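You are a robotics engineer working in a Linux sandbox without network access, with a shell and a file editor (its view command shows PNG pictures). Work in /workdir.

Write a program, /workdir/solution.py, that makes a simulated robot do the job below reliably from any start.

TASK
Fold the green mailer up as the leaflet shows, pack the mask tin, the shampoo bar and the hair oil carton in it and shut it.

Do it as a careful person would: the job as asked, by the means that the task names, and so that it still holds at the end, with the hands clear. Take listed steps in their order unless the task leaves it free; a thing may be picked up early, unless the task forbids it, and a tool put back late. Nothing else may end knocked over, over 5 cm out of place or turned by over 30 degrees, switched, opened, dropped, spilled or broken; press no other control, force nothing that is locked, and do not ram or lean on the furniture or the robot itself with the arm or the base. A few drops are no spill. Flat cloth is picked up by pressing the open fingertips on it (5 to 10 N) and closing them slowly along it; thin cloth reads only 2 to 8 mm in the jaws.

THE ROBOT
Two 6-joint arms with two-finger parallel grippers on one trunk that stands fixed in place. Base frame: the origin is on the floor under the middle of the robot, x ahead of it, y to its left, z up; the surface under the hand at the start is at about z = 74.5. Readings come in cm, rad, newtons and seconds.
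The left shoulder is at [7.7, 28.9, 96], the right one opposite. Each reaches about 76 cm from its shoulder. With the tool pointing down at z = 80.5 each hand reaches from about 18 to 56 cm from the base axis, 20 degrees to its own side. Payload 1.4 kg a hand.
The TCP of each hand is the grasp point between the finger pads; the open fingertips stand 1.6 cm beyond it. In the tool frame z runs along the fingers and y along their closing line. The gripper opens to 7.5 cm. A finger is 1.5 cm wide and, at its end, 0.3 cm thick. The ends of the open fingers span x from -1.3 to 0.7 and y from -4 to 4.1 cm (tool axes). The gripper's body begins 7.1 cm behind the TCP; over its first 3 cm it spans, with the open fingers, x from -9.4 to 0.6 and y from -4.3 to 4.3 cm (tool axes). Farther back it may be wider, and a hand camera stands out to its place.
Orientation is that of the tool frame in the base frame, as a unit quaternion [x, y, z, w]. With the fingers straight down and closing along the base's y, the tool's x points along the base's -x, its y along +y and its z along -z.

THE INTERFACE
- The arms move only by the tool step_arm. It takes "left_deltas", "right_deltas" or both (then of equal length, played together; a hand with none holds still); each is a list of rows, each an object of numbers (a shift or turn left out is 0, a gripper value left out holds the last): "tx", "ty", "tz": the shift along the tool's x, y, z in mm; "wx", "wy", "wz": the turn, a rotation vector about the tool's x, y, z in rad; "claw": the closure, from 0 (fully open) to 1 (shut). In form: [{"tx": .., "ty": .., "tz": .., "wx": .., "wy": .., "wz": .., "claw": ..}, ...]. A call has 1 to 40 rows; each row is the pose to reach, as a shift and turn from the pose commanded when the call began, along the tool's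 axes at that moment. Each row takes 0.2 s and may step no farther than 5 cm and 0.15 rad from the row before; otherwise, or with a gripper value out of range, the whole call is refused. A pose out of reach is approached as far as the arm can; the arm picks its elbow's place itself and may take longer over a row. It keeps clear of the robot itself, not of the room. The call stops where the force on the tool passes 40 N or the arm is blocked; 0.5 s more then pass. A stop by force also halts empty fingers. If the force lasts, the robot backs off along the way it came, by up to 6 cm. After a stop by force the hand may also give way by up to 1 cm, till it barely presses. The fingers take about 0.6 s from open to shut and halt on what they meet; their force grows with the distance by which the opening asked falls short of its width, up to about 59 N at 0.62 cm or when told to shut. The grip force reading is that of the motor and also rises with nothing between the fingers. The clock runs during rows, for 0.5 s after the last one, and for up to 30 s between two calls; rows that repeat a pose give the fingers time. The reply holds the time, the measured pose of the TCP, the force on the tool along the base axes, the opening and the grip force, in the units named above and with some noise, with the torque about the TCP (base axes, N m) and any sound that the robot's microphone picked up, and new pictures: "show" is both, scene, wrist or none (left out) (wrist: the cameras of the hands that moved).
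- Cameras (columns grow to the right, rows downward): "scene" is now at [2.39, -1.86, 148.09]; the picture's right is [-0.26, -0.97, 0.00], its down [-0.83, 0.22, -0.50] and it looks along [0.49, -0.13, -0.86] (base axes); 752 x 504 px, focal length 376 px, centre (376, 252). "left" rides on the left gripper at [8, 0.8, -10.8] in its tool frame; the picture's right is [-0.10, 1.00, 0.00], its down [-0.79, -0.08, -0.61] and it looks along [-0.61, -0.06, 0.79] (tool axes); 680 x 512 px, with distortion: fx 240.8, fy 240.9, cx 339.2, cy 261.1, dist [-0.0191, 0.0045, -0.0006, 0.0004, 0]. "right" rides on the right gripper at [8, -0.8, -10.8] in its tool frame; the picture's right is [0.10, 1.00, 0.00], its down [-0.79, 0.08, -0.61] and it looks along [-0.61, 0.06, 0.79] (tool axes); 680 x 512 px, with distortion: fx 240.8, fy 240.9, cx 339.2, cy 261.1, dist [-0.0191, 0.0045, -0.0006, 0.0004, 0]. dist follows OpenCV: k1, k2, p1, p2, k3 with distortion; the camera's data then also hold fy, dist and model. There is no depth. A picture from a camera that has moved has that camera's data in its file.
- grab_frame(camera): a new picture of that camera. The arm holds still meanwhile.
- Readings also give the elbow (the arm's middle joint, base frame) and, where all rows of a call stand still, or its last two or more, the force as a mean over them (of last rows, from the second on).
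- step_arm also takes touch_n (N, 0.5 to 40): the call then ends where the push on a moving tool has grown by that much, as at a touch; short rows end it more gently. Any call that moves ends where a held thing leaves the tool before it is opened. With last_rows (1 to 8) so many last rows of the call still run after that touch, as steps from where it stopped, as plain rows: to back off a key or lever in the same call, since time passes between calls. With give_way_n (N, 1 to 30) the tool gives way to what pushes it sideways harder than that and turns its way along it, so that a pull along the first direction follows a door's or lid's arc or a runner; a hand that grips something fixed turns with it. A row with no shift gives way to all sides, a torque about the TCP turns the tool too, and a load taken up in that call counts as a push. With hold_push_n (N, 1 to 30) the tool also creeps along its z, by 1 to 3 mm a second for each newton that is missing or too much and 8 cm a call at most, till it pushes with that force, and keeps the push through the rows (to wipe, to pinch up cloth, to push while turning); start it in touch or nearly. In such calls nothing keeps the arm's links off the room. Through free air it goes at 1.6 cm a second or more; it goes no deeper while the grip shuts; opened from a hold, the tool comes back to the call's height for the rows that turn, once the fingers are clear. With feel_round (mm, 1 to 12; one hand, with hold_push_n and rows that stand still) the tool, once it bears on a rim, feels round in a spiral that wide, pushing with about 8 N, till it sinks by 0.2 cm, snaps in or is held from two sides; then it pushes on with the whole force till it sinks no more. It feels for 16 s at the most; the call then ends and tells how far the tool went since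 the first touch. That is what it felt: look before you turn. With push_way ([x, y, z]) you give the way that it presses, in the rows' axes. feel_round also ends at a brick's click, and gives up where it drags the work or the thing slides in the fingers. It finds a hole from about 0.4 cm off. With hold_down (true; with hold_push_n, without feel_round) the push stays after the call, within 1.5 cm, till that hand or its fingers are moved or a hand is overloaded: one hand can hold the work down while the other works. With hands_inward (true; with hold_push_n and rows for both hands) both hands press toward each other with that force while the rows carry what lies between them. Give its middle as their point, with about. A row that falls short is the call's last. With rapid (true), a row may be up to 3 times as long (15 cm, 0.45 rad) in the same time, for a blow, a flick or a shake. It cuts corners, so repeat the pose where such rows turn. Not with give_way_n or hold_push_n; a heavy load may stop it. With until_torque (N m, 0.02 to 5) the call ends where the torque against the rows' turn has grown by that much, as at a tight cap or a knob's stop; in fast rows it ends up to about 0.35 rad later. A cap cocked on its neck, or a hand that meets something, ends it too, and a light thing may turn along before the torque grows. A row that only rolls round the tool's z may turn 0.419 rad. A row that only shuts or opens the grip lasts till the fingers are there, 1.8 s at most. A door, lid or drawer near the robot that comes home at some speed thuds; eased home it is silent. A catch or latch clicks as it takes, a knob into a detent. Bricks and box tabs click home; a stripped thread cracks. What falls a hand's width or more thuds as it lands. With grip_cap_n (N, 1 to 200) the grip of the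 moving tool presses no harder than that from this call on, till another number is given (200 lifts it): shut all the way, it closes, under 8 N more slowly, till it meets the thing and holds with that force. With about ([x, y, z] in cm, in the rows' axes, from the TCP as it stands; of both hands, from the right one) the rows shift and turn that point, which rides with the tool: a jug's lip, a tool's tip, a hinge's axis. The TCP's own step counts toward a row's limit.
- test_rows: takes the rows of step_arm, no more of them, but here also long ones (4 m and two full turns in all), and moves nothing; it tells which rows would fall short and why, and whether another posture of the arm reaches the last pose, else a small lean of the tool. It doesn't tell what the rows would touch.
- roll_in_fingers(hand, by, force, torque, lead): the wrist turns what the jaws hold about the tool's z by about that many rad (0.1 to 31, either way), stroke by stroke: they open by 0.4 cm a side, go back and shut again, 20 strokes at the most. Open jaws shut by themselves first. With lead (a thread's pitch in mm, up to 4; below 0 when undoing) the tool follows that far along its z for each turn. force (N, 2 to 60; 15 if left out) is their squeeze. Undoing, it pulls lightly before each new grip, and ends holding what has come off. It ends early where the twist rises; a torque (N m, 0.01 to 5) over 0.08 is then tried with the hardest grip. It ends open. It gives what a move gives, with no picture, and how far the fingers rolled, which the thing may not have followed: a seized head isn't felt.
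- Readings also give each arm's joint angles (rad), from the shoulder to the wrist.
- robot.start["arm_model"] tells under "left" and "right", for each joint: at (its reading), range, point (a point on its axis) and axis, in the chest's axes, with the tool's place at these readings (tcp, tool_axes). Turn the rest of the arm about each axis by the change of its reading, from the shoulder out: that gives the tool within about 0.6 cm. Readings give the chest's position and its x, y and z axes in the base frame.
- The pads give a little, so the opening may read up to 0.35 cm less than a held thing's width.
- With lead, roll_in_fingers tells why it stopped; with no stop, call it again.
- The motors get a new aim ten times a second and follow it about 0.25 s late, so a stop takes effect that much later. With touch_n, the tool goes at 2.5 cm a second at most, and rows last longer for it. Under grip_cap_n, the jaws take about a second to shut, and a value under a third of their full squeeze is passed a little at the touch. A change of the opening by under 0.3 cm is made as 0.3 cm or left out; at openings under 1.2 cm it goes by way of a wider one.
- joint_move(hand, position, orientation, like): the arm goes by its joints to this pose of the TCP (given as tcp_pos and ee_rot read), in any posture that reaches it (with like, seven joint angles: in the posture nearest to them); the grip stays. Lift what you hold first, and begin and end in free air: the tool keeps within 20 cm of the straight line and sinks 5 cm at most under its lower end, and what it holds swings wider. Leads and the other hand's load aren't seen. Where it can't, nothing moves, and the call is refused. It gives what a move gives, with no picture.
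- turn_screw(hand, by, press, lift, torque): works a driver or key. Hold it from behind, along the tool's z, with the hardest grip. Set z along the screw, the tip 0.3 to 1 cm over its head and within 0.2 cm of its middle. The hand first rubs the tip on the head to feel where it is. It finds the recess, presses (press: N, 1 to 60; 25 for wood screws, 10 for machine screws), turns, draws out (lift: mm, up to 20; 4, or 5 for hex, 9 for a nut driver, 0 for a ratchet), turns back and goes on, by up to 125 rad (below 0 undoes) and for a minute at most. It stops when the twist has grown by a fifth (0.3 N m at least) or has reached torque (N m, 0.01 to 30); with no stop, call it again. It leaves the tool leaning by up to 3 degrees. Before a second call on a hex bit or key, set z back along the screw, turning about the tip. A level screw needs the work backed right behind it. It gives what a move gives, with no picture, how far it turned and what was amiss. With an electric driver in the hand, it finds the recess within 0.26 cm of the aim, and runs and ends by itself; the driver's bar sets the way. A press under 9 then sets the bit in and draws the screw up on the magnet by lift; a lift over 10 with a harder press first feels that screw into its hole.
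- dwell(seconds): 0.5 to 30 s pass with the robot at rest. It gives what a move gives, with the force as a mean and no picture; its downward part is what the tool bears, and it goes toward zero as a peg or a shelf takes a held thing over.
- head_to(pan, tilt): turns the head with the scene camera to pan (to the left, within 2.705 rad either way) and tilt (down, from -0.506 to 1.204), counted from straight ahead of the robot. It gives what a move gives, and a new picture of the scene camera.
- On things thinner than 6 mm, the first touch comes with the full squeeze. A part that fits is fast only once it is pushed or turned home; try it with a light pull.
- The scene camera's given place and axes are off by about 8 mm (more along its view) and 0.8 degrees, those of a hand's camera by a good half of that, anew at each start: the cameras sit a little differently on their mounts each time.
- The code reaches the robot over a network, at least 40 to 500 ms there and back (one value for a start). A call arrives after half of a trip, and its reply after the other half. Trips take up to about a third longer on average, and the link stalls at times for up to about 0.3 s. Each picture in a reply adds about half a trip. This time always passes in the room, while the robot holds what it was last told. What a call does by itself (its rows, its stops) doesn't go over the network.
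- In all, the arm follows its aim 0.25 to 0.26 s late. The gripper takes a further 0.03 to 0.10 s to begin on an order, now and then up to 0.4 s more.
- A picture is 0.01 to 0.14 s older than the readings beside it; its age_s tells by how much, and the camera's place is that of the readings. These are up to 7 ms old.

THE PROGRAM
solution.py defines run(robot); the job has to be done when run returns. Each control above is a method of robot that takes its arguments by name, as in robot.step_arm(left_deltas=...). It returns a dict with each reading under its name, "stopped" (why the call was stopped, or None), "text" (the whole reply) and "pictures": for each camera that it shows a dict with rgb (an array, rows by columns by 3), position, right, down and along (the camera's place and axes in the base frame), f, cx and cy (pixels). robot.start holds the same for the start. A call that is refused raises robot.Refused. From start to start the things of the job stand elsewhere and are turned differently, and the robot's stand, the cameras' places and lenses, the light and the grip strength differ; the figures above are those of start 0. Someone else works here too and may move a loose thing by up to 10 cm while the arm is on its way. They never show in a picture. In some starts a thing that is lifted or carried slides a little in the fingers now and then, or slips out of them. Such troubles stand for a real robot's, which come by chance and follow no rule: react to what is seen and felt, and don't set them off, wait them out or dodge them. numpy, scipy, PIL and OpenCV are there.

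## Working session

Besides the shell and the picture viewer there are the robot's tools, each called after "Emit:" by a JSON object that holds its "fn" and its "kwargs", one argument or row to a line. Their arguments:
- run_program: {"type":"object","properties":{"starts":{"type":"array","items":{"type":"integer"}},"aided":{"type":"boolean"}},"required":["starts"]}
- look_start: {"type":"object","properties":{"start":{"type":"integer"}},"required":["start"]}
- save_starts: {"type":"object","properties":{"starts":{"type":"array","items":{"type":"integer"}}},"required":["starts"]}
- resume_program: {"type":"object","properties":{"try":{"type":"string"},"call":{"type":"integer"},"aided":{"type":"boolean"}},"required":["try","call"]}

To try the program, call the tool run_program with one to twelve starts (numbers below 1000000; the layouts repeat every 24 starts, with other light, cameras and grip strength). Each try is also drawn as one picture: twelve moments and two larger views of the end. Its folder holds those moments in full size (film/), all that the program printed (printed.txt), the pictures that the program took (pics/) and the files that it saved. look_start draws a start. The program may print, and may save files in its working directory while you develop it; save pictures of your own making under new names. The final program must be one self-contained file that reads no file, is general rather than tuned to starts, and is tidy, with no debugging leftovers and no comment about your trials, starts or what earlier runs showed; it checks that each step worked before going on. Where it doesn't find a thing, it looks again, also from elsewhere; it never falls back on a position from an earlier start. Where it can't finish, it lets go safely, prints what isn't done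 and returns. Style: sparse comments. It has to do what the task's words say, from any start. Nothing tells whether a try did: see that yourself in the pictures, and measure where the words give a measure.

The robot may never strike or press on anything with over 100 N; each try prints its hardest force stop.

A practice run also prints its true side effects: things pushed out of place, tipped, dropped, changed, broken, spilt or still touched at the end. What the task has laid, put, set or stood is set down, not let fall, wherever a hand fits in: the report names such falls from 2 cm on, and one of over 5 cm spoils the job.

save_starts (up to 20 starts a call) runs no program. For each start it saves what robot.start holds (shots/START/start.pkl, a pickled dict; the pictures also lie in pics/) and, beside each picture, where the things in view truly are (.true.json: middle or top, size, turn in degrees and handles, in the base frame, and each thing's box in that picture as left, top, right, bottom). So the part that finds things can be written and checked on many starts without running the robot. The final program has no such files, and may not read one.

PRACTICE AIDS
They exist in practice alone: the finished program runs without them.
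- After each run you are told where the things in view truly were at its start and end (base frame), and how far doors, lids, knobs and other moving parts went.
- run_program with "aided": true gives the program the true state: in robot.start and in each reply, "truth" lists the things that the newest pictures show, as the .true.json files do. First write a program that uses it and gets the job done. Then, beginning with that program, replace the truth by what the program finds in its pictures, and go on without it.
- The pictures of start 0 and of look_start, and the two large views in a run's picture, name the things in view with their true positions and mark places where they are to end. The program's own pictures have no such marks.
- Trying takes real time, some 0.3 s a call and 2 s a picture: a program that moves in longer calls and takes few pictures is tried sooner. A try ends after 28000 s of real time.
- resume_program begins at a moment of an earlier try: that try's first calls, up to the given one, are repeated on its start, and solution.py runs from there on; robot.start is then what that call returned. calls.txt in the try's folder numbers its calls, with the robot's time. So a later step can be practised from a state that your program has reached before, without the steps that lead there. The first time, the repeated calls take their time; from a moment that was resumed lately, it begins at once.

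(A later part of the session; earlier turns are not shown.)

```bash
cd /workdir && cat dev/c_arms.py && cat dev/x_dev.py && cat dev/e2.py dev/e3.py dev/e1.py
```

```text
# ---------------------------------------------------------------- moving

def tool(tip, z, x, finger=0.0):
    """The tool pose with fingers along z and camera toward x that puts a fingertip (at y = finger) on a point."""
    z = unit(z)
    x = unit(x - z * np.dot(x, z))
    R = np.column_stack([x, np.cross(z, x), z])
    return pose(tip - R @ [0, finger, TIP], R)


def lever(hand, q, point):
    """Joint torques (N m) for each newton of a force at a point given in tool axes."""
    T, p, axes = chain(hand, q)
    return np.cross(axes, apply(T, point) - p) / 100


class Aim:
    """A true tool pose, with the opening and the force that the tool is to exert at a point of its own."""

    def __init__(self, T, width=None, push=(0, 0, 0), point=(0, 0, TIP)):
        self.T, self.width, self.push, self.point = T, width, np.array(push, float), np.array(point, float)

    def toward(self, other, s):
        width = self.width if other.width is None else self.width + s * (other.width - self.width)
        point = other.point if other.push.any() else self.point
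        return Aim(blend(self.T, other.T, s), width, self.push + s * (other.push - self.push), point)

    def but(self, **changes):
        return Aim(**{**vars(self), **changes})


def aside(hand):
    return Aim(pose([30, 34 * SIDE[hand], 95], DOWN), 7.5)


def overhead(hand):
    return Aim(tool(np.array([49, 35 * SIDE[hand], 96]), EX * sind(20) - EZ * cosd(20), -EX), 7.5)


def lookout(hand):
    """A place out of the head camera's way from which the hand's camera sees the mailer past its fingers."""
    s = SIDE[hand]
    way = np.array([cosd(62), -s * sind(62), 0])
    return Aim(tool(np.array([33, 24 * s, 100]), way * sind(40) - EZ * cosd(40), -way))


class Arm:
    """One arm: what was asked of it, and the soft joints between an order and the true pose."""

    def __init__(self, hand, reply):
        self.hand, self.cal, self.reply = hand, Calibration(hand), reply
        self.sent = read_pose(reply, hand)
        self.slack, self.trim = np.zeros(6), np.zeros(6)
        self.aim = Aim(self.at(), 7.5)

    def read(self):
        return joints(self.hand, read_pose(self.reply, self.hand))[0]

    def strain(self):
        return STIFFNESS * (self.read() - joints(self.hand, self.sent)[0] + self.slack + self.trim)

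    def true_joints(self):
        q = self.read()
        return q + self.cal.slip(weight_torques(self.hand, q) + self.strain(), self.slack)

    def at(self):
        return self.cal.stand() @ chain(self.hand, self.true_joints())[0]

    def start_afresh(self):
        """Takes the pose that is read for the one that is commanded, as it is after a stop."""
        self.sent = read_pose(self.reply, self.hand)
        self.aim = Aim(self.at(), self.aim.width)

    def solve(self, T):
        return joints(self.hand, inv(self.cal.stand()) @ T)

    def width(self):
        return self.reply[self.hand + '_width']

    def parts(self):
        return capsules(self.hand, self.aim.T, self.aim.width)

    def exerts(self):
        weigh = 1 / (STIFFNESS * FRICTION)
        levers = lever(self.hand, self.read(), self.aim.point)
        return np.linalg.lstsq(levers * weigh[:, None], -self.strain() * weigh, rcond=None)[0]

    def motors(self, aim):
        q, room = self.solve(aim.T)
        load = -lever(self.hand, q, aim.point) @ aim.push
        return q - self.cal.slip(weight_torques(self.hand, q) + load, self.slack) - load / STIFFNESS, room

    def room(self, aim):
        q, room = self.motors(aim)
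        return min(room, joints(self.hand, chain(self.hand, q)[0])[1])

    def within_reach(self, aim):
        """The aim itself or, at the edge of the reach, one that is turned a little about its point."""
        spot, turn = apply(aim.T, aim.point), np.zeros(3)

        def turned(turn):
            return aim.but(T=pose(spot) @ small(np.r_[0, 0, 0, turn]) @ pose(-spot) @ aim.T)
        while (room := self.room(turned(turn))) < 0.01:
            slope = np.array([self.room(turned(turn + e)) - room for e in np.eye(3)])
            turn += slope * min((0.016 - room) / (slope @ slope + 1e-12), 2 / (np.linalg.norm(slope) + 1e-9))
            if not 0.1 < np.linalg.norm(turn) < 14:
                raise Trouble(f'a place is out of the {self.hand} arm\'s reach')
        return turned(turn)

    def legs(self, aims, step):
        """How many rows it takes to each of the aims from the one before."""
        counts, last = [], self.aim
        for aim in aims:
            d, a = gap(*(chain(self.hand, self.motors(x)[0])[0] for x in (last, aim)))
            squeeze = 0 if aim.width is None else abs(aim.width - last.width)
            counts.append(int(np.ceil(max(d / step, a / min(6.5, 4 * step), squeeze / (2 * step), 1))))
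            last = last.toward(aim, 1)
        return counts

    def way(self, aims, step, counts=None):
        rows = [self.aim]
        for aim, n in zip(aims, self.legs(aims, step) if counts is None else counts):
            rows += [rows[-1].toward(aim, (k + 1) / n) for k in range(n)]
        return rows[1:]

    def rows(self, aims):
        """The rows of one call that lead through the aims."""
        start, before, out = inv(self.sent), self.solve(self.aim.T)[0], []
        for self.aim in aims:
            q = self.solve(self.aim.T)[0]
            self.slack = np.clip(self.slack + 2 * (q - before), -FRICTION, FRICTION)
            self.trim = self.trim * np.exp(-np.abs(q - before).max() / 0.3)
            self.sent, before = chain(self.hand, self.motors(self.aim)[0] + self.slack + self.trim)[0], q
            D = start @ self.sent
            values = np.r_[D[:3, 3] * 10, rotvec(D[:3, :3]), np.clip(1 - self.aim.width / 7.5, 0, 1)]
            out.append(dict(zip(('tx', 'ty', 'tz', 'wx', 'wy', 'wz', 'claw'), values.tolist())))
        return out


class Rig:
    """The robot, moved and read in true base coordinates."""

    def __init__(self, robot):
        self.robot, self.arm = robot, {h: Arm(h, robot.start) for h in HANDS}
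        self.scene_seat, self.gains, self.clicks = np.eye(4), {}, 0
        self.table, self.things, self.load = None, [], None
        self.note(robot.start)

    def note(self, reply):
        self.reply = self.arm['left'].reply = self.arm['right'].reply = reply
        self.clicks += str(reply.get('heard')).count('click')

    def look(self, camera):
        picture = self.robot.grab_frame(camera=camera)['pictures'][camera]
        if camera not in self.gains:
            self.gains[camera] = View(picture).balance()
        view = View(picture, self.gains[camera])
        if camera == 'scene':
            view.T = view.given @ self.scene_seat
        else:
            arm = self.arm[camera]
            view.read, view.slack = read_pose(self.reply, camera), arm.slack
            view.T = arm.at() @ inv(view.read) @ view.given @ arm.cal.seat()
        return view

    def clear(self, hand, aims, floor=-np.inf):
        """Whether a way is within reach and keeps off the other arm, the robot's top plate and a floor level."""
        arm, rest = self.arm[hand], self.arm[OTHER[hand]].parts()
        for row in arm.way(aims, 4):
            parts = capsules(hand, row.T, row.width)
            if arm.room(row) < 0.02 or arm_gap(parts, rest) < 1.5 or slab_gap(parts) < 2 or lowest(parts) < floor:
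                return False
        return True

    def wall_gap(self, parts):
        return min(slab_gap(parts) - 0.5, self.table.room(np.array(parts[:2]), parts[2]) - 1 if self.table else np.inf)

    def obstacles(self, box, but=None):
        clouds = [thing.cloud() for thing in self.things if thing is not but and thing.T is not None]
        return np.vstack([box.cloud(), self.table.leaflet] + clouds)

    def route(self, hand, goal, points):
        """Aims that lead to a goal around the given points, the other arm, the table and the walls; or None."""
        arm, rest = self.arm[hand], self.arm[OTHER[hand]].parts()
        width = max(arm.aim.width, arm.width())
        stand, rng, nearest = arm.cal.stand(), np.random.default_rng(0), cKDTree(points)

        def gaps(q):
            T = stand @ chain(hand, q)[0]
            parts, load = capsules(hand, T, width), apply(T, [[0, 0, TIP]] if self.load is None else self.load)
            floor = min(load[:, 2].min(), lowest(parts) + 0.3) - TABLE
            things = min(point_gaps(T, width, parts, points).min(), nearest.query(load)[0].min())
            return T, np.array([things, floor, self.wall_gap(parts), arm_gap(parts, rest), 40 * arm.solve(T)[1] - 2])
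        ends = [arm.solve(T)[0] for T in (arm.aim.T, goal.T)]
        funnels = [gaps(q) for q in ends]

        def free(p, q):
            for s in rng.permutation(np.linspace(0, 1, int(np.abs((q - p) * [50, 50, 40, 28, 22, 10]).max() / 1.5) + 3)[1:]):
                T, now = gaps(p + s * (q - p))
                if (now < np.min([np.minimum(at - 0.15 + 0.25 * gap(T, E)[0], 2) for E, at in funnels], axis=0)).any():
                    return False
            return True

        def ends_tree(q):
            T = stand @ chain(hand, q)[0]
            exits = [arm.solve(shifted(T, d))[0] for d in (-7 * T[:3, 2], 7 * EZ, 14 * EZ)]
            return [[q]] + [[q, p] for p in exits if free(q, p)]
        path = ends if free(*ends) else None
        trees = [] if path else [ends_tree(q) for q in ends]
        for k in range(0 if path else 700):
            middle = ends[0] + rng.random() * (ends[1] - ends[0]) + rng.normal(size=6) * min(0.5, 0.15 + k / 400)
            if k > 60 and k % 3:
                tree = min(trees, key=len)
                middle = tree[rng.integers(len(tree) // 2, len(tree))][-1] + rng.normal(size=6) * rng.uniform(0.02, 0.15)
            links = [min(tree, key=lambda way: np.abs(way[-1] - middle).sum()) for tree in trees]
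            reached = [free(way[-1], middle) for way in links]
            if all(reached):
                path = links[0] + [middle] + links[1][::-1]
                break
            for tree, way, joined in zip(trees, links, reached):
                tree += [way + [middle]] * joined
        if not path:
            return None
        for _ in range(40 if len(path) > 2 else 0):
            (i, u), (j, v) = (divmod(s, 1) for s in np.sort(rng.uniform(0, len(path) - 1, 2)))
            p, q = (path[int(n)] + w * (path[int(n) + 1] - path[int(n)]) for n, w in ((i, u), (j, v)))
            if i < j and free(p, q):
                path = path[:int(i) + 1] + [p, q] + path[int(j) + 1:]
        line = np.vstack([np.linspace(p, q, 12)[1:] for p, q in zip(path, path[1:])])
        aims, last = [], arm.aim.T
        for T, ahead in zip(*(stand @ chain(hand, part)[0] for part in (line[:-1], line[1:]))):
            if np.max(np.array(gap(last, ahead)) / [3.5, 6]) > 1:
                aims.append(Aim(T))
                last = T
        return aims + [goal.but(width=None)]

    def travel(self, hand, goal, box, but=None):
        aim, goal = self.arm[hand].aim, self.arm[hand].within_reach(goal)
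        if goal.width is not None and goal.width < aim.width:
            self.go(hand, aim.but(width=goal.width), step=4, grip=200)
        points = self.obstacles(box, but)
        way = self.route(hand, goal, points) or self.route(hand, goal, points[gripper_gaps(aim.T, aim.width, points) > 2.5])
        if not way:
            raise Trouble(f'there is no free way for the {hand} hand')
        self.go(hand, *way, goal, step=4)

    def park(self, box, *hands, station=lookout):
        for hand in hands or sorted(HANDS, key=lambda h: -self.arm[h].aim.T[2, 3]):
            if not near(self.arm[hand].aim.T, station(hand).T, 0.5, 2):
                self.travel(hand, station(hand), box)
            if np.linalg.norm(self.arm[hand].exerts()) > 8:
                self.arm[hand].start_afresh()

    def send(self, ways, grip):
        before = {hand: dict(vars(self.arm[hand])) for hand in ways}
        rows = {hand + '_deltas': self.arm[hand].rows(way) for hand, way in ways.items()}
        try:
            self.note(self.robot.step_arm(**rows, **({'grip_cap_n': grip} if grip else {})))
        except self.robot.Refused as refusal:
            for hand, state in before.items():
                vars(self.arm[hand]).update(state)
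            raise Trouble(str(refusal)) from None

    def move(self, step=2.5, grip=None, **aims):
        """Takes one arm through its aims, or both in step."""
        counts = np.max([self.arm[h].legs(way, step) for h, way in aims.items()], axis=0)
        ways = {h: list(map(self.arm[h].within_reach, self.arm[h].way(way, step, counts))) for h, way in aims.items()}
        ways = {h: self.arm[h].way(way, 4) for h, way in ways.items()}
        while ways:
            count, start = min(40, max(map(len, ways.values()))), {h: self.arm[h].aim for h in HANDS}
            self.send({h: (way + way[-1:] * count)[:count] for h, way in ways.items()}, grip)
            why = self.reply['stopped'] or 'out of reach' * ('out of reach' in self.reply['text'])
            if not why:
                ways = {h: way[count:] for h, way in ways.items() if way[count:]}
                continue
            for arm in self.arm.values():
                arm.start_afresh()
            if 'left the tool' not in why or self.load is not None:
                raise Trouble(why)
            done = int(re.search(r'row (\d+)', why)[1]) - 1
            left = {h: ways[h][min(done, len(ways[h]) - 1):] if h in ways else [start[h]] for h in HANDS}
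            ways = {h: self.arm[h].way(way[:1], step) + way[1:] for h, way in left.items()}

    def go(self, hand, *aims, step=2.5, grip=None):
        self.move(step, grip, **{hand: list(aims)})

    def follow(self, hand, *aims, step=0.7, limit=5):
        """Goes through the aims in short calls, each of which pushes harder by what the last one fell short."""
        arm, extra = self.arm[hand], np.zeros(3)
        for aim in arm.way(aims, step):
            self.go(hand, aim.but(push=aim.push + extra))
            J = lever(hand, arm.read(), aim.point)
            short = (apply(aim.T, aim.point) - apply(arm.at(), aim.point)) / 100
            extra = np.clip(extra + 0.5 * np.linalg.solve(J.T @ (J / STIFFNESS[:, None]), short), -limit, limit)

    def set_load_down(self):
        """Lowers a thing that is still in the fingers until it bears on something."""
        load, self.load = self.load, None
        for arm in self.arm.values():
            for _ in range(0 if load is None or arm.aim.width > 0 else 40):
                if arm.width() < 1 or apply(arm.at(), load)[:, 2].min() < TABLE + 0.2 or arm.exerts()[2] < -4:
                    break
                self.go(arm.hand, Aim(shifted(arm.aim.T, -0.7 * EZ)))

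    def wait(self, seconds):
        self.note(self.robot.dwell(seconds=seconds))

    def settle(self, *hands, within=0.08):
        """Works off what the joints' friction has left of the way, in free air."""
        for _ in range(3):
            off = [h for h in hands
                   if np.linalg.norm(apply(self.arm[h].at(), [0, 0, TIP]) - apply(self.arm[h].aim.T, [0, 0, TIP])) > within]
            if not off:
                return
            for h in off:
                arm = self.arm[h]
                miss = np.clip(arm.solve(arm.aim.T)[0] - arm.true_joints(), -0.02, 0.02)
                arm.trim += 0.8 * miss
                arm.slack = np.clip(arm.slack + 2 * miss, -FRICTION, FRICTION)
            self.move(**{h: [self.arm[h].aim] for h in off})


def sighting(rig, cameras=('scene',) + HANDS):
    return Sighting([rig.look(camera) for camera in cameras], {hand: (arm.at(), arm.width()) for hand, arm in rig.arm.items()})


def observe(rig, box):
    """The mailer as all cameras show it, given how it is expected to be."""
    seen = sighting(rig)
    box = seen.fit(box)
    if seen.share(box) < 0.6:
        raise Moved('the mailer is not as it should be')
    return box


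def confirm(rig, hand, box):
    """Makes sure, before a hand touches it, that the mailer is still where it was seen."""
    seen = sighting(rig, [hand])
    now = seen.refine(box)
    if (seen.share(now) < 0.6 or not near(now.M, box.M, 0.6, 2.5)) and not near(observe(rig, box).M, box.M, 0.7, 3):
        raise Moved('the mailer has been moved')


import pickle, time, os, sys, traceback
np.set_printoptions(precision=2, suppress=True, linewidth=200)
LOG, MOVES = open('log.txt', 'w'), open('moves.txt', 'w')
def log(*a):
    print(*a, file=LOG, flush=True)
    print(*a, file=MOVES, flush=True)

DEV = dict(G=np.eye(4), n=0, calls=0, rec=True, seen=None)
JOB = []

def wrapped(owner, name):
    def deco(f):
        old = owner[name] if isinstance(owner, dict) else getattr(owner, name)
        new = lambda *a, **k: f(old, *a, **k)
        owner.__setitem__(name, new) if isinstance(owner, dict) else setattr(owner, name, new)
    return deco

@wrapped(Rig, 'note')
def _(old, self, reply):
    old(self, reply)
    for k, v in reply.items():
        if not re.match(r'(left|right)_|(left|right) joints|chest|head pan|t$|text|stopped|pictures|truth|arm_model|taken|stops so far', k): log('EXTRA', reply['t'], k, v)

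def caller():
    names = [f'{f.name}:{f.lineno}' for f in traceback.extract_stack() if f.name not in ('<lambda>', '_', 'caller', 'move', 'go', 'send')]
    return '>'.join(names[-2:])

@wrapped(Rig, 'send')
def _(old, self, ways, grip):
    old(self, ways, grip)
    r = self.reply
    for h in ways:
        arm = self.arm[h]
        err = apply(arm.at(), arm.aim.point) - apply(arm.aim.T, arm.aim.point)
        print(' ', DEV['calls'], r['t'], caller(), h[0], len(ways[h]), apply(arm.aim.T, arm.aim.point).round(1), 'err', err.round(1), 'F', arm.exerts().round(0), 'read', np.round(r[h + '_wrist_force']), 'w', arm.width(), file=MOVES, flush=True)
    if r['stopped'] or 'out of reach' in r['text']: log('STOP', r['t'], 'call', DEV['calls'], caller(), (r['stopped'] or 'out of reach')[:90])

class Spy:
    def __init__(self, robot):
        self.robot, self.start, self.truth, self.Refused = robot, robot.start, {}, getattr(robot, 'Refused', KeyError)
    def __getattr__(self, name):
        def call(**k):
            r = getattr(self.robot, name)(**k)
            DEV['calls'] += 1
            if name == 'grab_frame': self.truth.update({t['name']: t for t in r.get('truth') or []})
            return r
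        return call

def short(n):
    return ''.join(w[0] for w in n.split()[2:]).upper() if n != 'green mailer lid' else 'lid'

NAMES = dict(FW='front', BW='back', lid='lid', TF='tuck')
for c, s in (('L', -1), ('R', 1)):
    NAMES.update({c + 'OW': ('outer', s), c + 'WT': ('top', s), c + 'IW': ('inner', s), c + 'FE': ('front ear', s), c + 'BE': ('back ear', s), c + 'LW': ('wing', s)})
SHORT = {'base': 'tip', **{v: k for k, v in NAMES.items()}}

def truth_box(T, box):
    m = T.get('green mailer')
    M = DEV['G'] @ lying(*m['centre'][:2], m['yaw']) if m else box.M
    return Mailer(M, {**box.angle, **{NAMES[short(t['name'])]: t['now'] for t in T.values() if 'now' in t}})

def record(A, tag, box, views, **more):
    DEV['n'] += 1
    if DEV['rec']:
        pickle.dump(dict(views={c: dict(T=v.T, f=v.f, c=v.c, dist=v.dist, png=cv2.imencode('.png', np.uint8(v.rgb.round().clip(0, 255)))[1]) for c, v in views.items()}, truth=A.robot.truth, G=DEV['G'],
                     arms={h: (a.at(), a.width()) for h, a in A.arm.items()}, tag=tag, prior=(box.M, box.angle), things=[t.T for t in A.things], **more), open(f"rec_{DEV['n']:03d}.pkl", 'wb'))
    return A.robot.truth

@wrapped(globals(), 'sighting')
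def _(old, A, cameras=('scene',) + HANDS):
    A.robot.truth = {}
    seen = old(A, cameras)
    fit = seen.fit
    def fitting(prior):
        box = fit(prior)
        T = record(A, 'observe', prior, dict(zip(cameras, seen.views)))
        true, old = truth_box(T, box), DEV['seen'] or {}
        news = {n: a for n, a in box.angle.items() if abs(a - old.get(n, 0)) > 2.5 or abs(a - true.angle[n]) > 4}
        DEV['seen'] = {**old, **news}
        log(f"      obs{DEV['n']} q{seen.share(box):.2f}", box.M[:2, 3].round(1), round(heading(box.M)), *[f'POSE ERR {gap(true.M, box.M)[0]:.1f}'] * (not near(true.M, box.M, 0.4, 1.5)),
            *[f"{SHORT[n]}={a:.0f}" + f"/{true.angle[n]:.0f}" * int(abs(a - true.angle[n]) > 2.5) for n, a in news.items()])
        return box
    seen.fit = fitting
    return seen

@wrapped(globals(), 'locate')
def _(old, thing, views, centre, reach, z=TABLE):
    T, A = old(thing, views, centre, reach, z), JOB[0].rig
    if len(views) == 1 or thing is A.things[0] or T is None:
        record(A, 'thing', JOB[0].box, dict(enumerate(views)), name=thing.name, centre=centre, reach=reach, z=z)
    t = A.robot.truth.get(thing.name)
    if len(views) == 1 or T is None: log('   seen', thing.name, 'rec', DEV['n'], len(views), T if T is None or thing.T is None else (T - thing.T)[:2, 3].round(1))
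    if t:
        c = apply(DEV['G'], t['centre'])
        if (T is None and len(views) == 1) or (T is not None and np.linalg.norm(T[:2, 3] - c[:2]) > 1.5):
            log('VISION FAIL', thing.name, 'rec', DEV['n'], len(views), None if T is None else T[:2, 3], c, 'tilt', t.get('tilt'))
    return T

@wrapped(globals(), 'seen_inside')
def _(old, thing, view):
    ok = old(thing, view)
    if not ok:
        record(JOB[0].rig, 'inside', JOB[0].box, dict(scene=view), name=thing.name); log('   NOT INSIDE', thing.name, 'rec', DEV['n'])
    return ok

@wrapped(globals(), 'carry')
def _(old, rig, box, thing, way, goal, rise):
    log('   carry', thing.name, way[1], way[2], goal[:2, 3].round(1))
    return old(rig, box, thing, way, goal, rise)

def checkpoint(job):
    A = job.rig
    state = dict(arms={h: dict(x=a.cal.x, frame=a.cal.frame, sent=a.sent, slack=a.slack, trim=a.trim, aim=vars(a.aim)) for h, a in A.arm.items()}, seat=A.scene_seat, gains=A.gains,
                 table=vars(A.table), things=[t.T for t in job.things], box=(job.box.M, job.box.angle), dev=DEV)
    pickle.dump(state, open(f"cp_{DEV['calls']}.pkl", 'wb'))

def restore(job, path):
    d, A = pickle.load(open('/workdir/runs/' + path + '.pkl', 'rb')), job.rig
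    for h, a in A.arm.items():
        s = d['arms'][h]
        a.cal.x, a.cal.frame, a.sent, a.slack, a.trim, a.aim = s['x'], s['frame'], s['sent'], s['slack'], s['trim'], Aim(**s['aim'])
    A.scene_seat, A.table, job.box = d['seat'], Table.__new__(Table), Mailer(*d['box'])
    vars(A.table).update(d['table'])
    A.gains = d.get('gains', dict(scene=1, left=1, right=1))
    for th, T in zip(job.things, d['things']): th.T = T
    DEV.update(d['dev']); DEV['seen'] = None

@wrapped(Job, 'attempt')
def _(old, job, what, step, args, check):
    checkpoint(job)
    log('==', what, job.rig.reply['t'], 'cp', DEV['calls'])
    def logged(*a):
        try: return step(*a)
        except Trouble as trouble:
            log('TROUBLE', str(trouble)[:100], [f'{f.name}:{f.lineno}' for f in traceback.extract_tb(trouble.__traceback__) if f.name not in ('<lambda>', '_', 'logged')][:3]); raise
    old(job, what, logged, args, check)
    T = job.rig.robot.truth
    if what.startswith(('set', 'pack')):
        log('      things', *[f"{th.name.split()[-1]} {th.T[:2, 3].round(1)}" + (f" e{(th.T[:2, 3] - apply(DEV['G'], T[th.name]['centre'])[:2]).round(1)}" if th.name in T else '') for th in job.things])

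@wrapped(Job, 'get_ready')
def _(old, job):
    old(job)
    t = job.rig.table
    log('table', t.front, t.back, t.right, t.left, job.box.M[:2, 3], round(heading(job.box.M)), 't', job.rig.reply['t'], 'cp', DEV['calls'])
    m = job.rig.robot.truth.get('green mailer')
    if m: DEV['G'] = job.box.M @ inv(lying(*m['centre'][:2], m['yaw']))
    checkpoint(job)

def gaps(A, hand, aim, box, skip=()):
    w = aim.width if aim.width is not None else A.arm[hand].aim.width
    parts = capsules(hand, aim.T, w)
    g = {n: point_gaps(aim.T, w, parts, box.cloud([n])).min() for n in PANELS if n not in skip}
    o = A.arm[OTHER[hand]]
    near = ' '.join(f"{n if isinstance(n, str) else n[0] + '+-'[n[1] < 0]}={v:.1f}" for n, v in sorted(g.items(), key=lambda e: e[1])[:3])
    return f'room {A.arm[hand].room(aim):.2f} slab {slab_gap(parts):.1f} low {lowest(parts) - TABLE:.1f} arm {arm_gap(parts, capsules(o.hand, o.aim.T, o.aim.width)):.1f} | {near}'

def guarded(robot, *steps):
    job = Job(Spy(robot)); JOB.append(job)
    try:
        for step in steps: step(job)
        log('FINISHED', job.rig.reply['t'], DEV['calls'])
    except Exception:
        log('FAILED', job.rig.reply['t'], [f'{f.name}:{f.lineno}' for f in traceback.extract_tb(sys.exc_info()[2]) if f.name not in ('<lambda>', '_')], repr(sys.exc_info()[1]))

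def peeking(*names):
    @wrapped(Rig, 'send')
    def _(old, self, ways, grip):
        old(self, ways, grip)
        if DEV.get('peek') and 'travel' not in caller():
            self.robot.truth = {}
            self.look('scene')
            log('      peek', {short(n): t['now'] for n, t in self.robot.truth.items() if 'now' in t and short(n) in names})
    DEV['peek'] = True

@wrapped(globals(), 'lock_side')
def _(old, rig, box, s):
    job = JOB[0]; keep, job.box = job.box, box
    checkpoint(job); job.box = keep
    log('   lock', s, 'cp', DEV['calls'], rig.reply['t'])
    DEV['side'] = 'LR'[s > 0] if DEV.get('watch') else None
    try: return old(rig, box, s)
    finally: DEV['side'] = None

@wrapped(Rig, 'send')
def _(old, self, ways, grip):
    old(self, ways, grip)
    if DEV.get('side'):
        self.robot.truth = {}
        self.look('scene')
        c, r = DEV['side'], self.reply; h = next(iter(ways)); T = {short(n): t['now'] for n, t in self.robot.truth.items() if 'now' in t}
        log('      peek', DEV['calls'] - 1, len(ways[h]), 'w', r[h + '_width'], 'g', round(r[h + '_grasp_force']), 'F', self.arm[h].exerts().round(0), np.round(r[h + '_wrist_force']),
            [T.get(k) for k in (c + 'OW', c + 'WT', c + 'IW', 'FW', 'BW')], r.get('heard') or '')

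def run(robot):
    def go(job):
        global LID_UP
        restore(job, '084_start54/cp_565')
        LID_UP = 90
        job.attempt('shut', close_lid, (), None)
        LID_UP = 15
        job.shut()
    guarded(robot, go)

def run(robot):
    DEV['watch'] = True
    guarded(robot, Job.get_ready, Job.clear_table, Job.fold_tray)


def run(robot):
    guarded(robot, Job.get_ready, Job.clear_table, Job.fold_tray, Job.pack, Job.shut)
```

```bash
cd /workdir && cat dev/b_mailer.py && cat dev/b_watch.py && nproc
```

```text
# ---------------------------------------------------------------- the mailer
# Its frame: origin in the middle of the base panel's board, x to its right end, y to the lid, z up.

HALF_BOARD = 0.15


def lying(x, y, yaw, z=0.0):
    return pose([x, y, TABLE + HALF_BOARD + z], rot(EZ, yaw))


def both_halves(half):
    return half + [(-x, y) for x, y in half[::-1]]


def panel_table():
    """For each panel of the flat blank: its parent, a point on its crease, the way out from that, and its outline."""
    table = {
        'base': (None, (0, 5.65), -EY, both_halves([(9.82, -5.65), (9.82, 5.65)])),
        'front': ('base', (0, -5.65), -EY, both_halves([(0.01, -11.05), (0.9, -11.95), (9.5, -11.95), (9.5, -5.65)])),
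        'back': ('base', (0, 5.65), EY, both_halves([(9.5, 5.65), (9.5, 11.96)])),
        'lid': ('back', (0, 11.96), EY, both_halves([(8.7, 11.96), (8.7, 22.9)])),
        'tuck': ('lid', (0, 22.9), EY, both_halves([(8.28, 22.9), (8.28, 26.47), (8.11, 27.33),
                                                    (7.62, 28.06), (6.89, 28.55), (6.03, 28.72)]))}
    ear = [(9.5, 6.0), (14.77, 6.0), (14.77, 10.2), (12.14, 11.68), (9.5, 11.68)]
    for s in (1, -1):
        for name, parent, outline in (
                ('front ear', 'front', [(x, -y) for x, y in ear[::-1]]), ('back ear', 'back', ear),
                ('outer', 'base', [(9.82, -5.82), (16.13, -5.82), (16.13, 5.82), (9.82, 5.82)]),
                ('top', ('outer', s), [(16.13, -5.6), (16.82, -5.4), (16.82, 5.4), (16.13, 5.6)]),
                ('inner', ('top', s), [(16.82, -5.39), (23, -5.1), (23, 5.1), (16.82, 5.39)]),
                ('wing', 'lid', [(8.7, 12.1), (10, 12.55), (11, 13.11), (12, 13.99), (13, 15.18),
                                 (14.14, 16.91), (14.14, 20.46), (8.7, 22.39)])):
            table[name, s] = parent, (s * outline[0][0], 0), s * EX, [(s * x, y) for x, y in outline[::s]]
    return {name: (parent, np.r_[spot, 0], out, np.c_[outline, np.zeros(len(outline))])
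            for name, (parent, spot, out, outline) in table.items()}


def along_outline(outline, spacing):
    """Points along a closed outline, and the way that it runs at each."""
    points, ways = [], []
    for a, b in zip(outline, np.roll(outline, -1, axis=0)):
        n = int(np.ceil(np.linalg.norm(b - a) / spacing))
        points += list(a + (np.arange(n)[:, None] + 0.5) / n * (b - a))
        ways += [unit(b - a)] * n
    return np.array(points), np.array(ways)


def covering(outline):
    grid = np.mgrid[-23:23:1.2, -12:29:1.2].reshape(2, -1).T
    inside = [cv2.pointPolygonTest(outline[:, :2].astype(np.float32), p, False) > 0 for p in grid.tolist()]
    return np.r_[outline, along_outline(outline, 0.6)[0], np.c_[grid, np.zeros(len(grid))][inside]]


PANELS = panel_table()
COVER = {name: covering(panel[3]) for name, panel in PANELS.items()}


class Mailer:
    """The mailer's pose M and the angle by which each panel is folded against its parent (the base: tipped off the table)."""

    def __init__(self, M, angle=()):
        self.M, self.angle = M, {**dict.fromkeys(PANELS, 0.0), **dict(angle)}

    def folded(self, changes):
        return Mailer(self.M, {**self.angle, **changes})

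    def locked(self, s):
        return all(abs(self.angle[name, s] - 90) < 10 for name in ('outer', 'top', 'inner'))

    def restings(self):
        """The ways in which it may have come to rest: on its base or, while the back wall is low, tipped onto its lid."""
        tipped = [self.folded({'base': a, 'back': a}) for a in (6, 12, 18) if self.angle['back'] < 40]
        return [self.folded({'base': 0})] + tipped

    def play(self, name):
        """By how much a crease's angle is likely to differ from what is expected."""
        if name == 'base' and self.angle[name] < 4:
            return 0.02
        if isinstance(name, tuple) and name[0] != 'wing' and self.locked(name[1]):
            return 0.5
        return 0.7 if abs(self.angle[name]) < 4 else 8

    def frames(self):
        """What takes each panel from the flat blank to where it is, in the mailer's frame."""
        out = {None: np.eye(4)}
        for name, (parent, spot, way, _) in PANELS.items():
            R = rot((way[1], -way[0], 0), self.angle[name])
            out[name] = out[parent] @ pose(spot - R @ spot, R)
        return out

    def point(self, name, x, y, z=0.0):
        return apply(self.frames()[name], (x, y, z))

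    def normal(self, name):
        return self.frames()[name][:3, 2]

    def cloud(self, names=PANELS):
        frames = self.frames()
        return np.vstack([apply(self.M @ frames[name], COVER[name]) for name in names])


# ---------------------------------------------------------------- seeing the mailer at any stage

def flat_labels():
    labels = np.full((480, 430), 255, np.uint8)
    for k, panel in enumerate(PANELS.values()):
        cv2.fillPoly(labels, [np.int32((panel[3][:, 1::-1] + (13, 24)) * 160)], k, shift=4)
    return labels


def turns_with(name, crease):
    return name is not None and (name == crease or turns_with(PANELS[name][0], crease))


LABELS = flat_labels()
CARRIED = np.array([[turns_with(name, crease) for crease in PANELS] for name in PANELS])
RIMS = [along_outline(panel[3], 0.7) for panel in PANELS.values()]
RIM, RIM_WAY = (np.vstack(part) for part in zip(*RIMS))
RIM_PANEL = np.repeat(np.arange(len(PANELS)), [len(points) for points, _ in RIMS])


def placed_rims(box):
    """Each panel's frame in the base frame, and the points along all the outlines with the ways that they run."""
    frames = box.frames()
    F = box.M @ np.array([frames[name] for name in PANELS])
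    R = F[RIM_PANEL, :3, :3]
    return F, (R @ RIM[..., None])[..., 0] + F[RIM_PANEL, :3, 3], (R @ RIM_WAY[..., None])[..., 0]


def first_panels(F, eye, targets):
    """The panel that each line of sight meets first (-1 for none), and at what share of the way to its target."""
    origin, d = (eye - F[:, None, :3, 3]) @ F[:, :3, :3], (targets - eye) @ F[:, :3, :3]
    t = -origin[..., 2] / (d[..., 2] + 1e-12)
    i, j = (np.clip((origin[..., k] + t * d[..., k] + low) * 10 + 0.5, 0, LABELS.shape[k] - 1).astype(int)
            for k, low in enumerate((24, 13)))
    t[(LABELS[i, j] != np.arange(len(F))[:, None]) | (t < 0)] = np.inf
    return np.where(np.isinf(t.min(0)), -1, t.argmin(0)), t.min(0)


class Edges:
    """The mailer's edges that a view should show, and the evidence for each at offsets across it."""

    def __init__(self, view, rims, reach):
        (F, P, way), eye = rims, view.T[:3, 3]
        distance, normal = np.linalg.norm(P - eye, axis=1, keepdims=True), F[RIM_PANEL, :3, 2]
        facing = np.sign(((eye - P) * normal).sum(1, keepdims=True))
        out = facing * np.cross(way, eye - P)
        out *= np.maximum(0.3, 2 * distance / view.f[0]) / np.linalg.norm(out, axis=1, keepdims=True)
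        (own, _), (beyond, share) = first_panels(F, eye, P - out), first_panels(F, eye, P + out)
        behind, alike = (share - 1) * distance[:, 0], np.abs((F[beyond, :3, 2] * normal).sum(1)) > 0.9
        P = P + HALF_BOARD * facing * normal
        uv = view.project(P)
        along = view.project(P + 0.05 * way) - uv
        scale = np.linalg.norm(along, axis=1) / 0.05
        keep = ((own == RIM_PANEL) & (behind > np.where(alike, 1.5, -0.8)) & (scale > 1.5) & ((P - eye) @ view.T[:3, 2] > 4)
                & (uv > 8).all(1) & (uv < np.array(view.rgb.shape[1::-1]) - 8).all(1))
        keep[keep] = ~view.blocked[tuple(np.int32(uv[keep]).T[::-1])]
        self.P, self.uv, self.panel, self.outline = P[keep], uv[keep], RIM_PANEL[keep], beyond[keep] < 0
        self.length, along = np.minimum(scale[keep] / 6, 1.5), along[keep] / (0.05 * scale[keep, None])
        self.across = along[:, ::-1] * [-1, 1] * facing[keep]
        self.offsets = np.arange(-reach, reach + 1.0)
        spots = np.float32(self.uv[:, None] + np.arange(-reach - 4, reach + 5)[:, None] * self.across[:, None])
        strips = np.zeros(spots.shape[:2] + (4,), np.float32)
        for k in (-2, 0, 2) if keep.any() else ():
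            strips += cv2.remap(view.features, spots + np.float32(k * along[:, None]), None, cv2.INTER_LINEAR) / 3
        inner, outer, step = strips[:, :-8], strips[:, 8:], strips[:, 3:-5] - strips[:, 5:-3]
        green = inner[..., 0] > 0.05
        rim = step[..., 1] / (inner[..., 1].clip(0) / 6 + 4) * (outer[..., 0] < 0.04)
        fold = np.linalg.norm(step[..., 2:], axis=-1) / 0.16 * ((outer[..., 0] > 0.02) | (outer[..., 0] < -0.03))
        self.evidence = green * np.where(self.outline[:, None], rim.clip(0), fold)

    def hits(self):
        """The likeliest offset of each edge, and how far it is to be trusted."""
        e, i = self.evidence, np.arange(len(self.P))
        peaks = np.minimum(e[:, 1:-1], 2) * ((e[:, 1:-1] >= e[:, :-2]) & (e[:, 1:-1] >= e[:, 2:]))
        k = (peaks * (1 - 0.6 * np.abs(self.offsets[1:-1]) / self.offsets[-1])).argmax(1) + 1
        a, b, c = e[i, k - 1], e[i, k], e[i, k + 1]
        offset = self.offsets[k] + np.clip(0.5 * (a - c) / (a - 2 * b + c - 1e-9), -0.5, 0.5)
        return offset, np.clip(2 * peaks[i, k - 1] - 1, 0, 1)


def arm_shadow(view, arms):
    """The pixels that the arms may cover."""
    mask = np.zeros(view.rgb.shape[:2], np.uint8)
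    for hand, (T, width) in arms.items():
        a, b, radius = capsules(hand, T, width)
        P = apply(inv(view.T), np.linspace(a, b, 16))
        size = (radius + 0.3) * view.f[0] / np.maximum(P[..., 2], 1)
        seen = P[..., 2] > radius + 2
        for spot, r in zip(np.int32(view.pixels(P)[seen]).tolist(), np.int32(size[seen]).tolist()):
            cv2.circle(mask, spot, r, 1, -1)
    return mask > 0


class Sighting:
    """Pictures of one moment, to which the mailer's pose and angles are fitted."""

    def __init__(self, views, arms):
        self.views, self.votes = views, []
        for view in views:
            view.blocked = arm_shadow(view, arms)
            votes = np.interp(view.features[..., 0], [-0.04, -0.02, 0.03, 0.06], [-1, -0.4, -0.4, 1]) * ~view.blocked
            self.votes.append(cv2.resize(np.float32(votes), None, fx=0.5, fy=0.5, interpolation=cv2.INTER_AREA))

    def overlap(self, points):
        """How much more green than anything else lies within the silhouettes of the outlines."""
        total, ends = 0, np.flatnonzero(np.diff(RIM_PANEL)) + 1
        for view, votes in zip(self.views, self.votes):
            mask = np.zeros(votes.shape, np.uint8)
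            for outline in np.split(np.int32(view.project(points) * 2 - 1), ends):
                cv2.fillPoly(mask, [outline], 1, shift=2)
            total += cv2.mean(votes, mask)[0] * cv2.countNonZero(mask)
        return total / 40

    def support(self, box):
        """For each panel, the length of the edges that should show and of those that do."""
        rims, out = placed_rims(box), np.zeros((2, len(PANELS)))
        for view in self.views:
            edges = Edges(view, rims, 2)
            shown = np.clip(2 * edges.evidence.max(1, initial=0) - 1, 0, 1)
            out += [np.bincount(edges.panel, edges.length * w, len(PANELS)) for w in (1, shown)]
        return out

    def score(self, box):
        due, shown = self.support(box).sum(1)
        return shown - 0.6 * due + self.overlap(placed_rims(box)[1])

    def refine(self, box, reaches=(9, 6, 4, 3)):
        """The nearby state that brings the mailer's edges onto those in the pictures."""
        start, n = box, len(PANELS)
        spread = np.r_[1, 1, 4, [box.play(name) for name in PANELS], [0.8] * (2 * len(self.views))]
        x = np.zeros(len(spread))
        for reach in reaches:
            rims, rows = placed_rims(box), []
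            F = rims[0]
            hinges = np.array([apply(T, PANELS[name][1]) for T, name in zip(F, PANELS)])
            axes = np.array([T[:3, :3] @ np.cross(PANELS[name][2], EZ) for T, name in zip(F, PANELS)])
            for k, view in enumerate(self.views):
                edges = Edges(view, rims, reach)
                P, (offset, trust) = edges.P, edges.hits()
                slope = np.stack([((view.project(P + 0.01 * e) - edges.uv) * edges.across).sum(1) / 0.01 for e in np.eye(3)], 1)
                J = np.zeros((len(P), len(x)))
                J[:, :2], J[:, 2] = slope[:, :2], np.radians(np.cross(P - box.M[:3, 3], slope)[:, 2])
                J[:, 3:3 + n] = np.radians((np.cross(P[:, None] - hinges, slope[:, None]) * axes).sum(-1)) * CARRIED[edges.panel]
                J[:, 3 + n + 2 * k:5 + n + 2 * k] = edges.across
                rows.append((J, offset + J[:, :3 + n] @ x[:3 + n], trust * edges.length * np.where(edges.outline, 1, 0.5)))
            J, wanted, trust = (np.concatenate(part) for part in zip(*rows))
            for _ in range(4):
                w = 0.3 * trust / (1 + ((J @ x - wanted) / (reach / 3)) ** 2)
                x = np.linalg.solve(J.T @ (J * w[:, None]) + np.diag(spread ** -2), J.T @ (w * wanted))
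            box = Mailer(lying(*(start.M[:2, 3] + x[:2]), heading(start.M) + x[2]),
                         {name: start.angle[name] + d for name, d in zip(PANELS, x[3:])})
        return box

    def search_place(self, box, turns):
        """The place within some 14 cm, and so many steps of turn, at which the mailer's silhouettes hold the most green."""
        points, best = apply(inv(box.M), placed_rims(box)[1]), np.r_[box.M[:2, 3], heading(box.M)]
        for step, counts in (3.5, (4, 4, turns)), (1.4, (2, 2, 3)), (0.6, (2, 2, 2)):
            grid = best + np.array(list(product(*(range(-c, c + 1) for c in counts)))) * step * [1, 1, 4]
            best = max(grid, key=lambda place: self.overlap(apply(lying(*place), points)))
        return Mailer(lying(*best), box.angle)

    def search_angle(self, box, name, doubtful):
        """The best of all angles at one crease, unless nothing speaks against the present one."""
        options = [box.folded({name: a}) for a in np.arange(0, 112, 3 if name in ('back', 'lid') else 5)]
        if doubtful or max(self.overlap(placed_rims(option)[1]) for option in options) > self.overlap(placed_rims(box)[1]) + 4:
            return max(options, key=self.score)

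    def share(self, box):
        """The share of the mailer's edges that the pictures bear out."""
        due, shown = self.support(box).sum(1)
        return shown / max(due, 30)

    def improve(self, box):
        """Searches one crease after another for as long as that explains the pictures better."""
        for _ in range(6):
            due, shown = self.support(box)
            options = [self.search_angle(box, name, shown[k] < 0.65 * due[k] - 2)
                       for k, name in enumerate(PANELS) if k and box.play(name) > 0.5]
            options += [self.search_place(box, 1)] if shown.sum() < 0.75 * due.sum() else []
            best = max(map(self.refine, filter(None, options)), key=self.score, default=box)
            if self.score(best) < self.score(box) + 5:
                break
            box = self.refine(best)
        return box

    def fit(self, expected):
        guesses = [max(map(self.refine, expected.restings()), key=self.score)]
        if self.share(guesses[0]) < 0.45:
            alike_both_ways = expected.locked(1) and expected.locked(-1)
            guesses += [self.refine(self.search_place(expected, turns)) for turns in (1, 4 if alike_both_ways else 13)]
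        return max(map(self.improve, guesses), key=self.score)
2
```

```bash
cd /workdir && cat lg sm; ls runs | sed 's/_start.*//' | sort | uniq -c | tail -32 | awk '{printf "%s:%s ", $2, $1}'; echo; grep -n -A32 "== roll a side" runs/089_start74/log.txt | head -60 | cut -c1-170
```

```text
#!/bin/sh
# usage: lg run start [pattern]  -- compact log
f=runs/$1_start$2/log.txt
if [ -n "$3" ]; then grep -E "$3" $f | cut -c1-190; else grep -vE "^   (seen|carry)|things " $f | cut -c1-150 | tr -s ' ' | awk '/^==/{printf "\n%s |", $0; next}{printf "%s;", $0}'; echo; fi
#!/bin/sh
# usage: sm run -- troubles of all starts
for d in /workdir/runs/$1_start*; do echo "${d##*_}: $(grep -c '^==' $d/log.txt) steps; $(grep -E '^(TROUBLE|STOP|VISION|FAILED|FINISHED|   NOT)|POSE ERR' $d/log.txt | cut -c1-170 | tr -s ' ' | tr '\n' ';')"; done
055:1 056:1 057:8 058:4 059:4 060:8 061:1 062:1 063:1 064:1 065:1 066:1 067:1 068:1 069:12 070:1 071:12 072:1 073:1 074:12 078:1 079:1 080:1 081:1 082:1 083:1 084:1 085:1 086:1 087:1 088:12 089:4 
42:== roll a side wall in 801.7 cp 311
43-      obs25 q0.92 [42.2 -0.1] -88 BW=88 LBE=88
44-      obs26 q0.90 [42.1 -0.3] -88 FW=88 BW=82 RBE=84/89
45-      obs27 q0.91 [41.9 -0.3] -88 RFE=89 RBE=90 LBE=86/91 LOW=90 LWT=13 LIW=12
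46-   lock -1 cp 349 898.5
47-      peek 350 9 w 3.12 g 1 F [ 2. -0. -2.] [-1.  1.  3.] [88.7, 71.5, 87.1, None, 81.4] 
48-      peek 352 4 w 0.87 g 57 F [ 3. -1. -3.] [-1.  1.  2.] [90.0, 68.9, 111.1, None, 81.5] 
49-      peek 354 15 w 0.84 g 56 F [  5.  -2. -19.] [-4.  2. 17.] [90.2, 67.7, 112.3, None, 81.7] 
50-      peek 356 2 w 1.29 g 1 F [  4.  -1. -18.] [-5.  1. 16.] [90.4, 65.6, 110.8, None, 81.7] 
51-      peek 358 5 w 0.87 g 22 F [  4.  -1. -22.] [-1.  0. 20.] [90.1, 66.7, 113.2, None, 81.8] 
52-      peek 360 2 w 1.29 g 0 F [  4.  -1. -21.] [-2.  1. 18.] [89.8, 65.3, 110.8, None, 81.8] 
53-      peek 362 5 w 0.87 g 24 F [  4.  -1. -25.] [-3.  1. 24.] [90.1, 67.3, 112.6, None, 81.9] 
54-      peek 364 2 w 1.29 g 1 F [  4.  -0. -25.] [-2. -0. 22.] [89.8, 66.6, 109.6, None, 81.9] 
55-      peek 366 3 w 0.87 g 42 F [  4.  -1. -27.] [-4.  2. 26.] [90.1, 68.5, 111.5, None, 81.9] 
56-      peek 368 2 w 1.41 g 12 F [  4.  -0. -26.] [-3.  2. 25.] [89.8, 70.8, 103.4, None, 81.9] 
57-      peek 370 2 w 0.87 g 48 F [  4.  -1. -27.] [-3.  3. 25.] [90.0, 69.9, 110.1, None, 82.0] 
58-      peek 372 2 w 1.29 g 0 F [  3.  -0. -26.] [-3.  1. 25.] [89.9, 69.4, 109.3, None, 82.0] 
59-      peek 374 2 w 0.87 g 51 F [  4.  -1. -27.] [-5.  2. 25.] [90.0, 71.1, 109.1, None, 82.1] 
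60-      peek 376 2 w 1.6 g 26 F [  3.   0. -25.] [-4.  2. 28.] [90.1, 72.6, 99.3, None, 82.1] 
61-      peek 378 2 w 1.63 g 7 F [  3.   0. -24.] [-4.  2. 24.] [89.8, 72.7, 99.6, None, 82.1] 
62-      peek 380 16 w 2.13 g 3 F [1. 1. 0.] [ 2. -2.  0.] [89.2, 64.0, 102.8, None, 82.2] 
63-TROUBLE the tabs have not clicked into their slots ['fold_side:1590', 'lock_side:1570']
64-      obs28 q0.89 [40.2 -0.9] -79 FW=61 BW=77 RBE=83/86 LFE=86 LBE=65/85 LOW=68 LWT=1/41 LIW=107/68
65-      obs29 q0.94 [40.2 -1. ] -79 RFE=92 RBE=86 LBE=67/85 LOW=55/52 LWT=0/41 LIW=108/67
66-== bring the mailer to its place 987.0 cp 393
67-      obs30 q0.92 [41.9 -0.1] -90 BW=72 LBE=71 LWT=0/41 LIW=105/67
68:== roll a side wall in 1009.4 cp 404
69-      obs31 q0.91 [44.  -0.3] -96 LFE=109 LBE=72/106 LOW=75/68 LWT=0/41 LIW=107/69
70-      obs32 q0.92 [43.1 -0.3] -90 RFE=87/90 LFE=96 LBE=69 LOW=57/52 LWT=0/41 LIW=105/67
71-TROUBLE the mailer has been moved ['fold_side:1583', 'clamp_walls:1517', 'hold_front_wall:1429']
72-      obs33 q0.92 [43.1 -0.2] -90 RFE=91 LFE=93 LBE=84 LOW=54 LWT=1/41 LIW=106/67
73-      obs34 q0.92 [43.1 -0.2] -90 LWT=0/41 LIW=105/67
74:== roll a side wall in 1087.8 cp 436
75-      obs35 q0.93 [45.2 -0.8] -95 BW=76 RBE=84 LFE=116 LBE=86/118 LOW=71/64 LWT=1/44 LIW=111/70
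76-      obs36 q0.91 [44.6 -0.9] -90 RFE=86 RBE=89/86 LFE=69/94 LOW=53 LWT=1/41 LIW=105/67
77-TROUBLE the mailer has been moved ['fold_side:1583', 'clamp_walls:1517', 'hold_front_wall:1429']
78-      obs37 q0.91 [44.5 -0.8] -90 RBE=83 LFE=93 LBE=82 LWT=1/41 LIW=107/67
79-      obs38 q0.91 [44.6 -0.8] -90 LWT=1/41 LIW=105/67
80-== bring the mailer to its place 1163.2 cp 469
81-      obs39 q0.92 [42.  0.] -90 BW=73 RBE=85 LBE=85 LWT=0/41 LIW=105/67
82:== roll a side wall in 1187.6 cp 481
83-      obs40 q0.94 [43.9  0.7] -93 FW=64 BW=80 LFE=127 LBE=84/134 LOW=75/68 LWT=1/42 LIW=113/72
84-      obs41 q0.88 [43.8  1. ] -94 FW=88 RFE=94/90 RBE=79/90 LFE=103/94 LBE=81/85 LOW=48/44 LWT=1/41 LIW=105/67
85-      obs42 q0.89 [43.9  0.8] -94 RFE=96/90 RBE=98/90 LFE=45/94 LBE=40/85 LOW=44 LWT=29/41 LIW=76/67
86-   lock -1 cp 519 1311.3
87-      peek 520 9 w 3.15 g 0 F [ 1.  0. -2.] [-1. -1.  1.] [25.0, 63.2, 110.7, None, 81.6] 
88-      peek 522 4 w 0.23 g 58 F [ 1. -1. -2.] [ 1. -2. -0.] [20.8, 61.8, 112.2, None, 81.6] 
89-      peek 524 16 w 0.23 g 58 F [  2.  -1. -16.] [-4. -1. 16.] [20.6, 61.8, 112.4, None, 81.8] 
90-      peek 526 2 w 1.33 g 0 F [  2.   1. -12.] [-1. -1. 12.] [15.1, 63.1, 117.4, 88.3, 81.9] 
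91-      peek 528 6 w 0.19 g 57 F [  0.   1. -15.] [-0.  0. 14.] [22.9, 62.5, 117.3, 88.3, 81.9] 
92-      peek 530 2 w 1.29 g 0 F [  0.   1. -15.] [ 1. -1. 15.] [24.6, 62.2, 118.5, 88.3, 81.9] 
93-      peek 532 6 w 0.23 g 57 F [  0.   1. -19.] [ 1. -0. 19.] [25.4, 61.6, 119.0, 88.3, 82.0] 
94-      peek 534 2 w 1.29 g 0 F [  1.   1. -19.] [ 1. -2. 17.] [25.9, 61.4, 119.8, 88.3, 82.0] 
95-      peek 536 3 w 0.23 g 57 F [  1.   0. -22.] [ 0.  1. 22.] [27.0, 61.4, 119.7, 88.4, 82.0] 
96-      peek 538 2 w 1.25 g 0 F [  1.   1. -21.] [-1. -1. 20.] [25.9, 60.9, 120.6, 88.4, 82.0] 
97-      peek 540 2 w 0.23 g 57 F [  1.   0. -21.] [-0.  0. 21.] [26.5, 60.8, 120.2, 88.4, 82.0] 
98-      peek 542 2 w 1.29 g 0 F [  0.   2. -20.] [-1. -1. 20.] [26.6, 60.8, 121.1, 88.4, 82.0] 
99-      peek 544 2 w 0.23 g 58 F [  1.   1. -21.] [ 0.  2. 19.] [27.0, 60.6, 120.4, 88.4, 82.0] 
100-      peek 546 2 w 1.29 g 0 F [  0.   2. -20.] [ 0. -1. 19.] [26.3, 60.5, 121.0, 88.4, 82.0] 
101-      peek 548 2 w 1.56 g 0 F [ -0.   2. -18.] [ 1. -1. 18.] [26.3, 60.5, 121.5, 88.4, 82.0] 
```

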